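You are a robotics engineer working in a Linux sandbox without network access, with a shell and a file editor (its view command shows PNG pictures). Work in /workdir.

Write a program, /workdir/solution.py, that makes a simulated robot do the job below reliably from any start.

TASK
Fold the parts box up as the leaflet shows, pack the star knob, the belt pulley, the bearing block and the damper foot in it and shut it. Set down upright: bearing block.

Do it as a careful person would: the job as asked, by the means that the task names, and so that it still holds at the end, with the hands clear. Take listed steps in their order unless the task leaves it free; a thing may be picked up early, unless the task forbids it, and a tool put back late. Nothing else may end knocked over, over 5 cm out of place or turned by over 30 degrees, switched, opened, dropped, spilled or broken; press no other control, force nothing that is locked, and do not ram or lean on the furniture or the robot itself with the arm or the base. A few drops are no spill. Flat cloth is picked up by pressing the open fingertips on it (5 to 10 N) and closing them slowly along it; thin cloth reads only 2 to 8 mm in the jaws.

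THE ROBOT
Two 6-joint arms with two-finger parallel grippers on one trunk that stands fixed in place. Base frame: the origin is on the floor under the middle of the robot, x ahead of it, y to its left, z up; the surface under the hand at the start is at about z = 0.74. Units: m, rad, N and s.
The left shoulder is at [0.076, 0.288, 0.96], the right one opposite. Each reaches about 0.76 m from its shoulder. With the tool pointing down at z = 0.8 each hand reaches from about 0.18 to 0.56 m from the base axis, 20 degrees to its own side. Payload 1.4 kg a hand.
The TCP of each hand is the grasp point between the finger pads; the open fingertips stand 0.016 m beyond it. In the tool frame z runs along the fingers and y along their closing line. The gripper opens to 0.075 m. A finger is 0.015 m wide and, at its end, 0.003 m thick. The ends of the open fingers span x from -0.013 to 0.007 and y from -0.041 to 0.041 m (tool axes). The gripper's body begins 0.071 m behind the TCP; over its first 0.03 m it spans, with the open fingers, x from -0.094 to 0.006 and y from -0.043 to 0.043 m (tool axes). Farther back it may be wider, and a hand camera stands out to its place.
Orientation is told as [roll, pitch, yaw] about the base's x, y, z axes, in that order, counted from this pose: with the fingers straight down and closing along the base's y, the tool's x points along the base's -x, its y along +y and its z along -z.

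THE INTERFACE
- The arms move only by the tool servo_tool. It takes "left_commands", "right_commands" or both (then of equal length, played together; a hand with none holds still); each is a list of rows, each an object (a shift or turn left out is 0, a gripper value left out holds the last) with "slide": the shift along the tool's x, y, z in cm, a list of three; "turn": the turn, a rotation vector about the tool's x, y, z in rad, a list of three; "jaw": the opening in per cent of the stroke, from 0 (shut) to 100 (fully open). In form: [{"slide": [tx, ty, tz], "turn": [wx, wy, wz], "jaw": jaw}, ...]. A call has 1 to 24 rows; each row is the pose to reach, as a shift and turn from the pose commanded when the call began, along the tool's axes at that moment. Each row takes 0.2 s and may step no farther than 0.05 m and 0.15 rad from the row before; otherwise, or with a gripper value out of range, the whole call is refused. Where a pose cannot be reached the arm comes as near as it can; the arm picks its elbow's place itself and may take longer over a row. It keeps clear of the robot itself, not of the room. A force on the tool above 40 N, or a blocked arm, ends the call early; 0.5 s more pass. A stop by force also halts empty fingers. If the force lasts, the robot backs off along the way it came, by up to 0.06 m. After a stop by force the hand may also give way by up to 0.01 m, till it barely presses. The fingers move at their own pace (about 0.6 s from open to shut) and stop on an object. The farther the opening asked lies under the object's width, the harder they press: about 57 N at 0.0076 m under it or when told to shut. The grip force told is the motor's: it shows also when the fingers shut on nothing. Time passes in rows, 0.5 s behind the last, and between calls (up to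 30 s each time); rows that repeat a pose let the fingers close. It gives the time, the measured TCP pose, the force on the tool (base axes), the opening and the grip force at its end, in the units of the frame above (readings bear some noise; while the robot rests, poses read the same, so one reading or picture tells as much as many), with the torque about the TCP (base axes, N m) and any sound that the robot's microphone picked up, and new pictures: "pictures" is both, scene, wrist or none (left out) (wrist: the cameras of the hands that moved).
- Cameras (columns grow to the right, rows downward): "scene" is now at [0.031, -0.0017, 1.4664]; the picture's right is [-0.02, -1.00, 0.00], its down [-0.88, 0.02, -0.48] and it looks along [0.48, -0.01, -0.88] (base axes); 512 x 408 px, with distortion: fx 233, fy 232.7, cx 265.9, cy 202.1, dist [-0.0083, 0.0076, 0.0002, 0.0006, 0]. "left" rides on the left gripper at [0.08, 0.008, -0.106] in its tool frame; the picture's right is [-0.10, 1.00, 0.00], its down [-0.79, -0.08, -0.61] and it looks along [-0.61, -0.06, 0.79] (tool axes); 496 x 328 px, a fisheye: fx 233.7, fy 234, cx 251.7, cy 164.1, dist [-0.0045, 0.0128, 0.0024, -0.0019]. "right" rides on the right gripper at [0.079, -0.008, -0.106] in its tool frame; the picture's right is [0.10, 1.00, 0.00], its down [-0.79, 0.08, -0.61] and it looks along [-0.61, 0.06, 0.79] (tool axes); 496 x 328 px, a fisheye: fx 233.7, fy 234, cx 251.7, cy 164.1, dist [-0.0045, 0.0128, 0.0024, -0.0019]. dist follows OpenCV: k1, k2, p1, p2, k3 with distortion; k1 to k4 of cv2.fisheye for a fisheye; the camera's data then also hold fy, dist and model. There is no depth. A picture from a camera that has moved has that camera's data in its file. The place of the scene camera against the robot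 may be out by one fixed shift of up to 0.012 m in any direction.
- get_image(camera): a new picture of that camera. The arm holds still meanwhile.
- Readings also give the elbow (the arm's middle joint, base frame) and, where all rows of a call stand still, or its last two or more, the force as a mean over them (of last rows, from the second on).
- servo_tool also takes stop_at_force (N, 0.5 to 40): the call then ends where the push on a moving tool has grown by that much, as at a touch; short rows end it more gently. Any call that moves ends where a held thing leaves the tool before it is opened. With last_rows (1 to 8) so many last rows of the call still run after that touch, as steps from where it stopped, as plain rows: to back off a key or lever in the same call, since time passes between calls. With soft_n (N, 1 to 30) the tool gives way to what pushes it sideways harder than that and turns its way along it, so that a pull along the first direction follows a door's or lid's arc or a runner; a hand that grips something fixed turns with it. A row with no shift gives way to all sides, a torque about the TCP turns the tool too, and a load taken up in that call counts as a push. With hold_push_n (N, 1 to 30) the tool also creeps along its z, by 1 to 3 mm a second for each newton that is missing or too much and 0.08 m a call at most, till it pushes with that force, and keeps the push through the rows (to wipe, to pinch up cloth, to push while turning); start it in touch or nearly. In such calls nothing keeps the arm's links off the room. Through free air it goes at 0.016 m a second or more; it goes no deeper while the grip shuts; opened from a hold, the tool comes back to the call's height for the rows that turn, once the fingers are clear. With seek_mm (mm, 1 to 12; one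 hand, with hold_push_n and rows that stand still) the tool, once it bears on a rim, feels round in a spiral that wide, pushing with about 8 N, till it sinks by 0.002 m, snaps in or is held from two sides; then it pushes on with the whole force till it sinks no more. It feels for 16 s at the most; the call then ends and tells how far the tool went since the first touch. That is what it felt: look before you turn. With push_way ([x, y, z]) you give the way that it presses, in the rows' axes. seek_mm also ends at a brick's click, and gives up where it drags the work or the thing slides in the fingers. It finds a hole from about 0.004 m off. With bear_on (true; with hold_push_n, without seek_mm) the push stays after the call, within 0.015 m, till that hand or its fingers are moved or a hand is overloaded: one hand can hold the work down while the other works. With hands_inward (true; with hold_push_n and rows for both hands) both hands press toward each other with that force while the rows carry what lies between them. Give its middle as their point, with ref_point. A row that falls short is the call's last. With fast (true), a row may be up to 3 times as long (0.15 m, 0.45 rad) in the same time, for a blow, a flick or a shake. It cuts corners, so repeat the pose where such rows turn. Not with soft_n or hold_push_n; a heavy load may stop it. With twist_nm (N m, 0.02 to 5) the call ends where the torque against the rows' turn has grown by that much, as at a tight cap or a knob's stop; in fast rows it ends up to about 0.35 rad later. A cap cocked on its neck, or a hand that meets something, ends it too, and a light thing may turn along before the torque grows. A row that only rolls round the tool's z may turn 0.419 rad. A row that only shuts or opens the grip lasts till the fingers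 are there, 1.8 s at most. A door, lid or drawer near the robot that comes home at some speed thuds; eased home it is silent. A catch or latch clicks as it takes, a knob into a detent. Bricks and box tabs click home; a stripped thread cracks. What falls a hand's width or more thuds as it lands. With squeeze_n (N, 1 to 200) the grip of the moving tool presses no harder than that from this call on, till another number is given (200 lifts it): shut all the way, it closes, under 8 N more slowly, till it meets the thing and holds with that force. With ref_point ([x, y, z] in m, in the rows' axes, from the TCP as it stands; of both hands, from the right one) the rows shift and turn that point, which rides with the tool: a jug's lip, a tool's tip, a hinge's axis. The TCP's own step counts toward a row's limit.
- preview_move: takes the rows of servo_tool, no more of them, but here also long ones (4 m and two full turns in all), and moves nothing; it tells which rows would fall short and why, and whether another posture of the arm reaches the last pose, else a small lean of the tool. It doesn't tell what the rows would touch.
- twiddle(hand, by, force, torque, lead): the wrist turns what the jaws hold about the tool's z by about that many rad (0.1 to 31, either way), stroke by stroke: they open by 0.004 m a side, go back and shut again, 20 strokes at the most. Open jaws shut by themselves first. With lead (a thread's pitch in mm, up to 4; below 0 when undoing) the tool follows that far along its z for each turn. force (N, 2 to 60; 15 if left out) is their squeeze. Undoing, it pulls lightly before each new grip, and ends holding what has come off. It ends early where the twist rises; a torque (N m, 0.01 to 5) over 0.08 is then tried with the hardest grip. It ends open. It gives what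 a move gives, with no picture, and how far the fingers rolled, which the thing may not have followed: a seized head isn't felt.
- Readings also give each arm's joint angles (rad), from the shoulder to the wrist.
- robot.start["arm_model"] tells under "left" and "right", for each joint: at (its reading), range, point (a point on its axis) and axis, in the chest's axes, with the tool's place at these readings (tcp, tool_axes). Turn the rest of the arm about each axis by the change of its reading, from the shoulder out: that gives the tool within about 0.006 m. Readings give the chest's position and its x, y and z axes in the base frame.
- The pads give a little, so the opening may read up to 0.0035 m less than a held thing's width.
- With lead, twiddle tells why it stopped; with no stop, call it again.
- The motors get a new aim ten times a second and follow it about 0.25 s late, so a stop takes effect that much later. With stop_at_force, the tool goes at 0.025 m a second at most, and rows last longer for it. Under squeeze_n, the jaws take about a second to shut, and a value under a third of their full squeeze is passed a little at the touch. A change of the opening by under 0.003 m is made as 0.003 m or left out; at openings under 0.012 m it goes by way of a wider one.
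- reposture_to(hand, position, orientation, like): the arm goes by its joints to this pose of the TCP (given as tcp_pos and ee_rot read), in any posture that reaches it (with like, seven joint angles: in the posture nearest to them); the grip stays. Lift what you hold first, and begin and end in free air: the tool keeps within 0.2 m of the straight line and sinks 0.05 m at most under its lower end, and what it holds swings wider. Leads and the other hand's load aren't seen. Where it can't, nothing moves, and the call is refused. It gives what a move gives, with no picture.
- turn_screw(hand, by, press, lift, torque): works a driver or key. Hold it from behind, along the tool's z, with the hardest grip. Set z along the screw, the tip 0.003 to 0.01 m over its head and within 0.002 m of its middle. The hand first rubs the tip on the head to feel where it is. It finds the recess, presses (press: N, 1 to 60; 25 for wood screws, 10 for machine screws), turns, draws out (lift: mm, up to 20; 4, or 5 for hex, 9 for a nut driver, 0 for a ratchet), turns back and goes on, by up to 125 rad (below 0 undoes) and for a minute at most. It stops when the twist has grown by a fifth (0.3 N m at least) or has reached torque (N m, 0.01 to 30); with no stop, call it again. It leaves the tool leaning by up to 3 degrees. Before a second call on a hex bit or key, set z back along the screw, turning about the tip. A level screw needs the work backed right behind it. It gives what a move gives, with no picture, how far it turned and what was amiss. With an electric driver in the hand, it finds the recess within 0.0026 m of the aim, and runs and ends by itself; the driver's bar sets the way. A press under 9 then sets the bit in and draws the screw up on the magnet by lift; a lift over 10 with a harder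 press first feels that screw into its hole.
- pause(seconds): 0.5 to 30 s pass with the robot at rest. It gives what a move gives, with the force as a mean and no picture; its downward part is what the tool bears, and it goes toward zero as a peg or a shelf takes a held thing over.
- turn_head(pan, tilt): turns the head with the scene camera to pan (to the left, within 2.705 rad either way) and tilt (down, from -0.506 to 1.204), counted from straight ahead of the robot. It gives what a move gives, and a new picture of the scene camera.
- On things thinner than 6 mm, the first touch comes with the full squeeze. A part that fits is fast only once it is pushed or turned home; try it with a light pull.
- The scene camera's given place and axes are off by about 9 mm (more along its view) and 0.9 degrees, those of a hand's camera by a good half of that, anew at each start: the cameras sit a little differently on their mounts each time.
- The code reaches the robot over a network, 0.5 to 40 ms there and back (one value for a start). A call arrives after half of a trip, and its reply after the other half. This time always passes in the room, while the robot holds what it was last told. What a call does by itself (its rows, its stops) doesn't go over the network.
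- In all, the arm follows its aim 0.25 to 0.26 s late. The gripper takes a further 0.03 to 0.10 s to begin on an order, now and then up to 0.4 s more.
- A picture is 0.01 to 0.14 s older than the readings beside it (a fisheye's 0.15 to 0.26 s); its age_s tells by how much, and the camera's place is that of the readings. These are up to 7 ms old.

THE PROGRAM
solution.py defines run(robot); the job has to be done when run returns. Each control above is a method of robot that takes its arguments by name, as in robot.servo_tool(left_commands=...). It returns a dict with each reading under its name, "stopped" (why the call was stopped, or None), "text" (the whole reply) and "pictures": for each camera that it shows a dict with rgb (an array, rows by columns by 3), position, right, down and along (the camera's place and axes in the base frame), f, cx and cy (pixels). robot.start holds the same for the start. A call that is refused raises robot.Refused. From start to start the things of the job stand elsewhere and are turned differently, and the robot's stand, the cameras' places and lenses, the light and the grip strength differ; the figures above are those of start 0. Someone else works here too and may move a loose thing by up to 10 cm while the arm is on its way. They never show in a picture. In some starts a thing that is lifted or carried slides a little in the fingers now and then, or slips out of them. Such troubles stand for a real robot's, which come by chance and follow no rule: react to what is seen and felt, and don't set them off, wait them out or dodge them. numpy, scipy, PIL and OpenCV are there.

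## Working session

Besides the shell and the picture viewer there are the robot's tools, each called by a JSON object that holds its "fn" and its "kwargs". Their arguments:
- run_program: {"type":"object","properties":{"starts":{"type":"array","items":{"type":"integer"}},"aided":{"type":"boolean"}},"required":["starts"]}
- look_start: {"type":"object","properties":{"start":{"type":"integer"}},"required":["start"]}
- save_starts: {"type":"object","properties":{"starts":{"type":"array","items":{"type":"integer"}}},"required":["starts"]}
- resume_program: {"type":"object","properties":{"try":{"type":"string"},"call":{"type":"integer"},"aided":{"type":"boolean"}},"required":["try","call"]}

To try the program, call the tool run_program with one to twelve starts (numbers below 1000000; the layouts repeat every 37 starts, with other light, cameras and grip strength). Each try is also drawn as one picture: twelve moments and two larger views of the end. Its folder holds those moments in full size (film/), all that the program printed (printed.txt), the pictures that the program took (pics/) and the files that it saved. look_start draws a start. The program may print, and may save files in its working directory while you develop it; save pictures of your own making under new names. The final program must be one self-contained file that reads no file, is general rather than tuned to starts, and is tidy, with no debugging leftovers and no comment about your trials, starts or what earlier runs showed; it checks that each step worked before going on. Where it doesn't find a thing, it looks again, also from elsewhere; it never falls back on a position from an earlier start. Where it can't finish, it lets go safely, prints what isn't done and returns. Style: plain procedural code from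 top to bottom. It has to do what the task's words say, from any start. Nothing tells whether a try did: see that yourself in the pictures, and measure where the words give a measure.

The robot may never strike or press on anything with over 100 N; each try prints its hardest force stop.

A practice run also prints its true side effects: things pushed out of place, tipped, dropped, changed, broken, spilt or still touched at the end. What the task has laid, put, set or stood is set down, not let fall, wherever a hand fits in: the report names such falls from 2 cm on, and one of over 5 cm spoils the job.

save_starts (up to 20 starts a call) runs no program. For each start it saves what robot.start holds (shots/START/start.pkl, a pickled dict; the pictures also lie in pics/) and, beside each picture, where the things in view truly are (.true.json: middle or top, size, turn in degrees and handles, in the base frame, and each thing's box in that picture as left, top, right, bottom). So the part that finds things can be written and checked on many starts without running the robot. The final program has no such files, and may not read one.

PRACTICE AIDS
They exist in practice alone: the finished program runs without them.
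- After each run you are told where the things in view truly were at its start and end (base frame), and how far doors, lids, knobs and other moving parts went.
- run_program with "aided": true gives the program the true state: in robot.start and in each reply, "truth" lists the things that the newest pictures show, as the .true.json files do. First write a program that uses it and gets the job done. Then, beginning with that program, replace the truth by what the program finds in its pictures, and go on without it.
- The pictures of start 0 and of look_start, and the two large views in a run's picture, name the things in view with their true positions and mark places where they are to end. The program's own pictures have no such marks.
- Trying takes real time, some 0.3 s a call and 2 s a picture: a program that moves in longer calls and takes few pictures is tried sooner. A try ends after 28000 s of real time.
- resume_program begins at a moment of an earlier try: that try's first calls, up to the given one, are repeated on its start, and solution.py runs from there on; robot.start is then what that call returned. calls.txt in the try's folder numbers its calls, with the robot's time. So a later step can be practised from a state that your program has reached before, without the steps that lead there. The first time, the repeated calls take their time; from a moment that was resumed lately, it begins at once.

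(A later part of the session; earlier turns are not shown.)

```bash
cd /workdir && ls && wc -l src/*.py && cat tools/b.sh
```

```text
__pycache__
exp
old
pics
runs
shots
solution.py
src
start0
tools
v
   248 src/10_motion.py
   246 src/20_vision.py
    98 src/30_calib.py
   113 src/40_survey.py
   156 src/50_hands.py
   187 src/54_see.py
    53 src/55_look.py
   164 src/57_blank.py
   349 src/60_fold.py
   320 src/70_pack.py
   118 src/80_shut.py
   102 src/85_run.py
    24 src/90_dev.py
  2178 total
#!/bin/bash
cd /workdir; f=""; for x in "$@"; do f="$f exp/$x.py"; done; cat src/*.py $f > solution.py; python -m py_compile solution.py
```

```bash
cd /workdir && cat > tools/final.sh <<'EOF'
#!/bin/bash
cd /workdir; cat $(ls src/*.py | grep -v 90_dev) > solution.py; python -m py_compile solution.py; wc solution.py
EOF
chmod +x tools/final.sh; tools/final.sh; cat src/90_dev.py; cat src/10_motion.py src/85_run.py
```

```text
  2154  14722 104043 solution.py


# ---- dev only
import pickle
np.set_printoptions(precision=1, suppress=True, linewidth=170)
SHORT={'parts box '+k:v for k,v in {'right side':'RS','left side':'LS','right front ear':'RFE','left front ear':'LFE','right back ear':'RBE','left back ear':'LBE','front wall':'FW','wall top':'WT','inner wall':'IW','back wall':'BW','lid':'LID','lid flap':'FL','left lid wing':'LW','right lid wing':'RW'}.items()}
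MINE={'RS':'right side','LS':'left side','RFE':'right front ear','LFE':'left front ear','RBE':'right back ear','LBE':'left back ear','FW':'front','WT':'rim','IW':'inner','BW':'back','LID':'lid','FL':'flap','LW':'left wing','RW':'right wing'}
def T():
    return {t['name']:t for t in S['reply'].get('truth',[])}
def tb(Tr):
    b=Tr['parts box']; a=np.radians(b['yaw'])
    ys=[(np.arctan2(t['axis'][1],t['axis'][0])-a+np.pi/4)%(np.pi/2)-np.pi/4 for n,t in Tr.items() if SHORT.get(n) in('RS','LS','FW','BW','WT','IW')]
    return vec(b['centre'][0]*1000,b['centre'][1]*1000,np.degrees(a+(np.mean(ys) if ys else 0)))
def tf(Tr):
    return {MINE[v]:Tr[k]['now'] for k,v in SHORT.items() if k in Tr}
def ts(only=None):
    t=T(); b=t.get('parts box')
    s=f"[{b['centre'][0]*1000:.0f} {b['centre'][1]*1000:.0f} {b['yaw']:.0f}"+(f" z{b['centre'][2]*1000:.0f} t{b['tilt']}" if b['tilt'] else '')+'] ' if b else ''
    return s+' '.join(f"{v}{t[k]['now']:.0f}" for k,v in SHORT.items() if k in t and abs(t[k]['now'])>0.4 and (only is None or v in only))
def hs(h):
    p,R=where(h); a,A=aim(h); B=rz(S['places'][-1][2])
    return f"{h[0]} e{B.T@(p-a)} F{np.round(B.T@force(h)).astype(int)} g{gap(h):.0f}"
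def log(tag,*hands,only=None):
    print(tag,*[hs(h) for h in hands],ts(only),S['reply'].get('heard') or '')
import re
from itertools import permutations

import numpy as np
import cv2
from numpy.lib.stride_tricks import sliding_window_view
from scipy.ndimage import gaussian_filter1d, maximum_filter1d
from scipy.optimize import least_squares
from scipy.spatial.transform import Rotation as Rot

SIDE = {'left': 1, 'right': -1}
OTHER = {'left': 'right', 'right': 'left'}
SHOULDER = {'left': np.array([60.0, 300, 960]), 'right': np.array([60.0, -300, 960])}
TABLE = 740.0
DOWN = np.diag([-1.0, 1.0, -1.0])
LIMITS = np.array([[-2.583, 3.019], [-1.535, 2.059], [0.035, 3.054], [-1.535, 1.535], [0.035, 3.106], [-2.059, 2.059]])
STIFFNESS = np.array([270.0, 330, 280, 20, 22, 10])
FRICTION = np.radians([0.05, 0.2, 0.12, 0.25, 0.29, 0.29])
NO_LOAD = np.zeros(6)
STAY = (None, None, None, None)
S = {}


class Trouble(Exception):
    """A step could not be brought about."""


class Halted(Trouble):
    """The robot ended a move early."""


# ---------------------------------------------------------------- geometry

def vec(*a):
    return np.array(a, float)


def norm(v):
    return np.linalg.norm(v, axis=-1)


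def unit(v):
    return np.asarray(v, float) / norm(v)[..., None]


def grid(*axes):
    return np.stack(np.meshgrid(*axes), -1).reshape(-1, len(axes))


def sin(a):
    return np.sin(np.radians(a))


def cos(a):
    return np.cos(np.radians(a))


def wrap(a):
    return (a + 180) % 360 - 180


def rx(a):
    return np.array([[1, 0, 0], [0, cos(a), -sin(a)], [0, sin(a), cos(a)]])


def ry(a):
    return np.array([[cos(a), 0, sin(a)], [0, 1, 0], [-sin(a), 0, cos(a)]])


def rz(a):
    return np.array([[cos(a), -sin(a), 0], [sin(a), cos(a), 0], [0, 0, 1]])


def turn(v):
    return cv2.Rodrigues(np.asarray(v, float))[0]


def turn_of(R):
    return Rot.from_matrix(R).as_rotvec()


# ---------------------------------------------------------------- arms

def pose_for(hand, q):
    """Tool pose for joint angles (rad)."""
    s, d = SIDE[hand], np.degrees(q)
    base, pitch = rz(-s * d[0]), d[1] + d[2] + d[3]
    wrist = vec(20, 0, 0) + ry(d[1]) @ vec(0, 0, 264) + ry(d[1] + d[2]) @ vec(-60, 0, 245) + ry(pitch) @ vec(0, 0, 74)
    R = base @ ry(pitch) @ rx(s * (90 - d[4])) @ rz(-s * d[5])
    return SHOULDER[hand] + base @ wrist + R @ vec(44, 0, 166.3), R


def joints_for(hand, p, R):
    """Joint angles for a tool pose, and their least distance from a limit (below 0: out of reach)."""
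    s = SIDE[hand]
    w = p - R @ vec(44, 0, 166.3) - SHOULDER[hand]
    az = np.arctan2(w[1], w[0])
    L = rz(-np.degrees(az)) @ R
    z = L[:, 2]
    ph = np.arctan2(z[0], z[2]) % (2 * np.pi)
    a, b = np.hypot(w[0], w[1]) - 20 - 74 * np.sin(ph), w[2] - 74 * np.cos(ph)
    l1, l2, d = 264, np.hypot(245, 60), np.hypot(a, b)
    e = np.arccos(np.clip((d * d - l1 * l1 - l2 * l2) / (2 * l1 * l2), -1, 1))
    q2 = np.arctan2(a, b) - np.arctan2(l2 * np.sin(e), l1 + l2 * np.cos(e))
    q3 = e + np.arctan2(60, 245)
    x0 = vec(np.cos(ph), 0, -np.sin(ph))
    q = vec(-s * az, q2, q3, ph - q2 - q3, np.arccos(np.clip(-s * z[1], -1, 1)), s * np.arctan2(L[:, 1] @ x0, L[:, 0] @ x0))
    return q, min((q - LIMITS[:, 0]).min(), (LIMITS[:, 1] - q).min(), (l1 + l2 - d) / 170)


def true_pose(hand, q, cal):
    """Where the tool really is when the motors read q; cal holds joint offsets and a shift of the arm's foot."""
    p, R = pose_for(hand, q + np.radians(cal[:6]))
    return p + cal[6:9], R


def motor_joints(hand, p, R):
    """What the motors have to read so that the tool really is at p, R, and the least distance from a limit."""
    cal = S['cal'][hand]
    q, room = joints_for(hand, p - cal[6:9], R)
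    q = q - np.radians(cal[:6])
    return q, min((q - LIMITS[:, 0]).min(), (LIMITS[:, 1] - q).min(), room + 0.05)


def give(hand, q, load):
    """How far the soft joints yield when the tool exerts a load (force in N, torque about the TCP in N mm)."""
    if not load.any():
        return np.zeros(6)
    p, R = pose_for(hand, q)
    moved = [pose_for(hand, q + step) for step in np.eye(6) * 1e-4]
    return vec(*[np.r_[a - p, (A @ R.T)[[2, 0, 1], [1, 2, 0]]] @ load for a, A in moved]) * 10 / STIFFNESS


def call(name, **args):
    try:
        reply = getattr(S['robot'], name)(**args)
    except S['robot'].Refused as refusal:
        raise Halted('a move was refused: %s' % refusal)
    if 'left_tcp_pos' in reply:
        S['read'] = reply
    S['reply'] = reply
    S['heard'] += str(reply.get('heard') or '')
    return reply


def read_pose(hand):
    r = S['read']
    return vec(*r[hand + '_tcp_pos']) * 1000, Rot.from_euler('xyz', r[hand + '_ee_rot']).as_matrix() @ DOWN


def read_joints(hand):
    return joints_for(hand, *read_pose(hand))[0]


def where(hand):
    return true_pose(hand, read_joints(hand), S['cal'][hand])


def aim(hand):
    return true_pose(hand, S['aim'][hand], S['cal'][hand])


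def gap(hand):
    return S['read'][hand + '_finger_gap'] * 1000


def force(hand):
    return vec(*S['read'][hand + '_wrist_force'])


def rest_at(hand, q):
    S['aim'][hand], S['sent'][hand], S['load'][hand], S['trim'][hand] = q, pose_for(hand, q), np.zeros(6), np.zeros(6)


def begin(robot):
    S.clear()
    S.update(robot=robot, reply=robot.start, read=robot.start, views=[], places=[], folds={}, measured={}, fast=set(), heard='')
    S.update({key: {} for key in ('aim', 'sent', 'load', 'trim', 'lag', 'jaw', 'cal', 'tips')})
    for hand in SIDE:
        rest_at(hand, read_joints(hand))
        S['jaw'][hand], S['cal'][hand], S['tips'][hand], S['lag'][hand] = gap(hand), np.zeros(15), [], np.zeros(6)
    for hand in SIDE:
        anchor(hand)


def anchor(hand):
    """In free air: command the hand's aim outright, so that later shifts count from a known pose."""
    q = S['aim'][hand]
    p, R = pose_for(hand, q)
    call('reposture_to', hand=hand, position=(p / 1000).tolist(), orientation=Rot.from_matrix(R @ DOWN).as_euler('xyz').tolist())
    rest_at(hand, q)


def command(hand, p, R, opening, load):
    """The pose to send so that the tool, in spite of friction and softness, is at p, R and exerts the load."""
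    q = motor_joints(hand, p, R)[0]
    S['lag'][hand] = np.clip(S['lag'][hand] + q - S['aim'][hand], -FRICTION, FRICTION)
    S['aim'][hand], S['jaw'][hand], S['load'][hand] = q, opening, load
    return (*pose_for(hand, q + give(hand, q, load) + S['lag'][hand] + S['trim'][hand]), opening)


def move(left=None, right=None, step=30, **options):
    """Play lists of poses (position, rotation, opening, load; None: unchanged); pose i of both lists is reached together."""
    ways = {h: w for h, w in (('left', left), ('right', right)) if w}
    rows = {h: [] for h in ways}
    last = {h: (*aim(h), S['jaw'][h], S['load'][h]) for h in ways}
    for i in range(max(len(w) for w in ways.values())):
        goal = {h: [old if new is None else new for new, old in zip(w[min(i, len(w) - 1)], last[h])] for h, w in ways.items()}
        n = 1
        for h in ways:
            (p0, R0, _, f0), (p1, R1, _, f1) = last[h], goal[h]
            far, angle, load = norm(p1 - p0), norm(turn_of(R0.T @ R1)), norm(f1[:3] - f0[:3])
            n = max(n, int(np.ceil(max(far / step, (far + 5 * load) / 42, (angle + 0.015 * load) / 0.125) - 1e-3)))
        for h in ways:
            (p0, R0, j0, f0), (p1, R1, j1, f1) = last[h], goal[h]
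            w = turn_of(R0.T @ R1)
            rows[h] += [(p0 + (p1 - p0) * t, R0 @ turn(w * t), j0 + (j1 - j0) * t, f0 + (f1 - f0) * t) for t in np.arange(1, n + 1) / n]
        last = goal
    for first in range(0, len(next(iter(rows.values()))), 24):
        args = dict(options)
        for h in ways:
            p0, R0 = S['sent'][h]
            part = [command(h, *row) for row in rows[h][first:first + 24]]
            args[h + '_commands'] = [{'slide': (R0.T @ (p - p0) / 10).tolist(), 'turn': turn_of(R0.T @ R).tolist(),
                                      'jaw': float(np.clip(j / 0.75, 0, 100))} for p, R, j in part]
            S['sent'][h] = part[-1][:2]
        reply = call('servo_tool', **args)
        if reply['stopped'] or 'hand out of reach' in reply['text']:
            rest = {h: [(*aim(h), S['jaw'][h], S['load'][h])] for h in SIDE}
            for h in SIDE:
                if reply['stopped'] or h + ' hand out of reach' in reply['text']:
                    rest_at(h, read_joints(h))
            S['adrift'] = True
            let_slip = re.search(r'row (\d+).*left the tool', reply['stopped'] or '')
            if S.get('carrying') or not let_slip:
                raise Halted(reply['stopped'] or 'a pose was out of reach')
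            return move(**{**rest, **{h: rows[h][first + int(let_slip[1]) - 1:] or rows[h][-1:] for h in ways}}, step=step, **options)


def go(hand, *way, **options):
    move(**{hand: list(way)}, **options)


def settle(*hands, **options):
    """In free air: take out what the joints still lack of their aim."""
    for hand in hands:
        S['trim'][hand] = np.clip(S['trim'][hand] + S['aim'][hand] - read_joints(hand), -0.015, 0.015)
    move(**{hand: [STAY] for hand in hands}, **options)


# ---------------------------------------------------------------- the job

LOCKED = {'front': 89.5, 'rim': 90, 'inner': 90, 'left front ear': 90, 'right front ear': 90}
LID_FOLDS = ['back', 'left wing', 'right wing', 'flap']


def let_go():
    """Open whichever hand holds something, draw both back and up, and start afresh from where they then are."""
    for _ in range(3):
        for hand in SIDE:
            rest_at(hand, read_joints(hand))
        try:
            jaws(**{hand: min(gap(hand) + 18, 75) if S['read'][hand + '_grasp_force'] > 3 and gap(hand) > 1 else gap(hand) for hand in SIDE})
            backs = {hand: backed((*aim(hand), None), 20) for hand in SIDE if aim(hand)[0][2] < TABLE + 200}
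            if backs:
                move(**{hand: [p, (p[0] + unit(UP - p[1][:, 2]) * 55, None, None, None)] for hand, p in backs.items()}, step=15)
            break
        except Halted:
            continue
    for hand in SIDE:
        anchor(hand)


def bring_about(what, action, doubtful, done, will_do=None, tries=3):
    """Do a step and look at the folds that it moves; do it again while it has not worked."""
    for attempt in range(tries):
        if done():
            return
        try:
            action(attempt)
        except Trouble as trouble:
            print('%s: %s' % (what, trouble))
            let_go()
        if S['heard'].count('click') >= 2 and not S['fast']:
            S['folds'].update(LOCKED)
            S['fast'] = set(LOCKED)
        look(*[name for name in doubtful if name not in S['fast']])
    if not (will_do or done)():
        raise Trouble(what + ' did not come about')


def fold_sides():
    S['sights'] = ['creases']
    look()
    for s in (1, -1):
        name = HAND[s] + ' side'
        bring_about(name + "'s crease", lambda attempt: crease_side(s, attempt), [name], lambda: fold(name) > 8, tries=4)
    S['sights'] = ['sides']
    for s in (-1, 1):
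        name, ear = HAND[s] + ' side', HAND[s] + ' front ear'
        bring_about(name, lambda attempt: fold_side(s, attempt), [name, ear], lambda: fold(name) > 75, lambda: fold(name) > 70)
        S['folds'][HAND[s] + ' back ear'] = fold(ear)


def fold_front():
    def rolled():
        return fold('front') > 78 and fold('rim') + fold('inner') > 150

    S['sights'] = ['front']
    for s in (1, -1):
        side, name = HAND[s] + ' side', HAND[s] + ' front ear'
        bring_about(name, lambda attempt: fold_front_ear(s, attempt), [side, name], lambda: fold(name) > 74, lambda: fold(name) > 65)
    bring_about('front crease', crease_front, ['right side', 'left side', 'front'], lambda: fold('front') > 14)
    bring_about('front wall', roll_front, ['rim'], rolled)
    bring_about('tabs', seat_front, ['rim'], lambda: bool(S['fast']), rolled)


def fold_back():
    S['sights'] = ['body']
    for s in (-1, 1):
        name = HAND[s] + ' back ear'
        bring_about(name, lambda attempt: fold_back_ear(s, attempt), [name], lambda: fold(name) > 74, lambda: fold(name) > 65)
    bring_about('lid creases', fold_lid, LID_FOLDS, lambda: fold('back') + fold('lid') > 28 and min(map(fold, LID_FOLDS[1:])) > 40, tries=2)


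def shut_box():
    def shut():
        return fold('back') + fold('lid') > 172 and min(map(fold, LID_FOLDS[1:])) > 65

    look()
    bring_about('shut lid', shut_lid, LID_FOLDS, shut)


def run(robot):
    steps = [('finding the blank', locate_blank), ('placing the blank', place_blank), ('the side walls', fold_sides), ('the front wall', fold_front),
             ('back wall and lid', fold_back), ('packing', pack), ('shutting', shut_box)]
    begin(robot)
    try:
        while steps:
            steps[0][1]()
            steps.pop(0)
        print('The box is folded, packed and shut.')
    except Trouble as trouble:
        print('Stopped, as %s. Not done: %s.' % (trouble, ', '.join(name for name, _ in steps)))
    try:
        if steps:
            let_go()
        park(*SIDE)
    except Trouble as trouble:
        print('The hands could not be drawn back: %s' % trouble)
```

```bash
cd /workdir && cat exp/r0.py exp/r1.py; python -m pyflakes solution.py 2>&1 | head
```

```text
REC=[]; _call=call; _bring=bring_about; _drag=drag_blank; _sight=sight_blank
DEV={'pics':False,'split':24}; TR=open('trace.txt','w')
def call(name,**a):
    import sys
    S['calls']=S.get('calls',0)+1
    if DEV['pics'] and name=='servo_tool' and 'pictures' not in a: a['pictures']='wrist'
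    r=_call(name,**a)
    if name=='turn_head': REC.append(dict(tag='scene',pic=r['pictures']['scene'],truth=T(),calls=S['calls']))
    f=sys._getframe(1); names=[]
    while f and len(names)<2:
        if f.f_code.co_name not in('move','go','play'): names.append(f.f_code.co_name+(':%d'%(f.f_lineno-f.f_code.co_firstlineno) if f.f_code.co_name not in('travel','jaws','settle','snap') else ''))
        f=f.f_back
    if S['places']:
        c,B=here(); hh=[h for h in SIDE if h+'_commands' in a]; Tr=T(); fo=tf(Tr); inv={v:k for k,v in MINE.items()}; old=S.setdefault('traced',{})
        ch=' '.join(f'{inv[k]}{v:.0f}' for k,v in fo.items() if abs(v-old.get(k,0))>1.5); old.update({k:v for k,v in fo.items() if abs(v-old.get(k,0))>1.5})
        i3=lambda v:','.join('%.0f'%x for x in v).replace('-0,','0,')
        tip=lambda p:p[0]+p[1][:,2]*16
        d=''
        if 'parts box' in Tr and 'err' in S:
            d=tb(Tr)+S['err']-S['places'][-1]; d[2]=wrap(d[2]); d[:2]=B[:2,:2].T@d[:2]; t=Tr['parts box']['tilt']; d=(f'box d{i3(d)}' if abs(d).max()>1.5 else '')+(f' t{t}' if t else '')
        print(S['calls'],names[0] if ':' in names[0] else names[0]+'<'+names[1],*[f"{h[0].upper()}[{i3(B.T@(tip(aim(h))-c))}] e{i3(B.T@(tip(where(h))-tip(aim(h))))} F{i3(B.T@force(h))} g{gap(h):.0f}" for h in hh],ch,d,r.get('heard') or '',
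              'STOP '+r['stopped'][:70] if r.get('stopped') else '','REACH '+r['text'][r['text'].index('out of reach')-30:][:200] if 'out of reach' in r.get('text','') else '',file=TR,flush=True)
    return r
import inspect
exec(open('/workdir/src/10_motion.py').read().split('def move(')[1].split('def go(')[0].join(['def move(','']).replace(', 24):',", DEV['split']):").replace('first + 24',"first + DEV['split']"))
def slim(v): return {**v,'pic':{k:x for k,x in v['pic'].items() if k not in('light','free')}}
def state(): return pickle.loads(pickle.dumps({k:v for k,v in S.items() if k not in('robot','reply','read','views','tips','lastviews')}))
def dump(): pickle.dump(REC,open('rec.pkl','wb'))
_look=look; _recognise=recognise
def recognise(views,doubtful):
    before=state(); fit=_recognise(views,doubtful); Tr=T(); inv={v:k for k,v in MINE.items()}
    st={**before,'places':before['places']+[fit['place']],'folds':fit['folds'],'measured':fit['folds']}
    old=S.setdefault('shown',{}); tr=tf(Tr); f=fit['folds']; e=''
    if 'parts box' in Tr:
        if 'err' not in S: S['err']=fit['place']-tb(Tr); S['err'][2]=wrap(S['err'][2]); print('err',S['err'],'edge',round(S['edge']),'taken',round(S['taken']))
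        d=fit['place']-tb(Tr)-S['err']; d[2]=wrap(d[2]); e=f' E{np.round(d).astype(int)}' if abs(d*[1,1,2]).max()>4 else ''
    new={k:v for k,v in {**f,**tr}.items() if abs(v-old.get(k,0))>4.5 or (abs(v-f.get(k,0))>8 and k in doubtful)}; old.update(new)
    d=fit['place']-S['places'][-1]
    print(f"{S['calls']}:"+' '.join(f'{inv[k]}{v:.0f}'+(f'({f.get(k,0):.0f})' if abs(v-f.get(k,0))>4.5 else '') for k,v in new.items())+(f' d{np.round(d).astype(int)}' if abs(d).max()>8 else '')+e+(f" s{fit['share']:.2f}" if fit['share']<.42 else ''),end='; ')
    st.update(err=S.get('err'),shown=dict(old))
    if st['err'] is None: del st['err']
    REC.append(dict(tag=S.get('step'),views=[slim(v) for v in views],truth=Tr,before=before,state=st,calls=S['calls'],doubtful=doubtful,fit=fit))
    return fit
def bring_about(what,*a,**k):
    S['step']=what; _bring(what,*a,**k)
def sight_blank(hand,number):
    n=len(S['views']); ok=_sight(hand,number)
    if not ok: print('miss',hand[0],number,end='; ')
    if ok and S.get('dragged') is not None and 'parts box' in T():
        d=tb(T())-S.pop('dragged'); d[2]=wrap(d[2]); print('drag',np.round(d).astype(int),end='; ')
    return ok
def drag_blank(path):
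    _drag(path); S['dragged']=S['places'][-1].copy()
def restore(robot,run,calls):
    r=[r for r in pickle.load(open(f'/workdir/runs/{run}/rec.pkl','rb')) if r['calls']==calls and 'state' in r][0]
    S.clear(); S.update(r['state'],robot=robot,reply=robot.start,read=robot.start,views=[],tips={h:[] for h in SIDE})
def resume(robot,*points):
    q=np.r_[[joints_for(h,vec(*robot.start[h+'_tcp_pos'])*1000,Rot.from_euler('xyz',robot.start[h+'_ee_rot']).as_matrix()@DOWN)[0] for h in SIDE]]
    def off(pt):
        r=[r for r in pickle.load(open(f'/workdir/runs/{pt[0]}/rec.pkl','rb')) if r['calls']==pt[1] and 'state' in r][0]
        return abs(np.array([r['state']['aim'][h] for h in SIDE])-q).sum()
    restore(robot,*min(points,key=off))
def guarded(job):
    try: job()
    except Exception as e:
        import traceback; print('FAIL',S.get('calls'),repr(e)[:150],[(f.name,f.lineno) for f in traceback.extract_tb(e.__traceback__)][-4:])
    dump()
_find=find_part; _pp=pack_part
def find_part(name,pic,cam,near=None):
    o,p=_find(name,pic,cam,near); t=T().get(name)
    REC.append(dict(tag='part',name=name,pic={k:x for k,x in pic.items() if k not in('light','free')},cam=cam,near=near,truth=t,calls=S['calls']))
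    if t and o>0 and 'err' in S: d=p[:2]-vec(*t['centre'][:2])*1000-S['err'][:2]; print(S['calls'],'see',name,f'{o:.2f}',np.round(d,1),round(wrap(2*(p[2]-t['yaw']))/2) if name==BLOCK else '',file=TR)
    else: print(S['calls'],'see',name,o,bool(t),file=TR)
    return o,p
_tp=take_part
def take_part(name,waiting,plan):
    try: return _tp(name,waiting,plan)
    finally: print(S['calls'],'plan',name,plan and np.round(vec(plan[0],plan[1],*plan[3],*plan[4])),S['tried'][-1:],file=TR)
def pack_part(name,waiting,plan):
    _pp(name,waiting,plan); t=T().get(name); c,B=here()
    print(f"{S['calls']}:{name[:3]} {plan[2][0]}{plan[3][1]}"+(f'>{plan[4][1]}' if plan[4][1]!=plan[3][1] else ''),np.round((B.T@(vec(*t['centre'])*1000+S['err']*[1,1,0]-c))[:2]-SPOTS[S['packed'][name]][:2]).astype(int) if t else '?',f"t{t['tilt']}" if t and t['tilt'] else '',end='; ')
_glance=glance; _mb=match_box
def match_box(views,*a):
    fit=_mb(views,*a); S['lastfit']=(fit['share'],fit['place']); S['lastviews']=views; return fit
def glance(hands,*a):
    st={k:v for k,v in state().items() if k!='lastviews'}; p=_glance(hands,*a)
    print(S['calls'],'glance %.2f'%S['lastfit'][0],np.round(S['lastfit'][1]-S['places'][-1],1),file=TR)
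    if p is None or S['lastfit'][0]<a[0]+.1: print('%d:glance%.2f'%(S['calls'],S['lastfit'][0]),end='; ')
    REC.append(dict(tag='glance',views=[slim(v) for v in S.pop('lastviews')],truth=T(),before=st,calls=S['calls'])); return p
_run=run
def run(robot): guarded(lambda:_run(robot))
python3.13: No module named pyflakes
```

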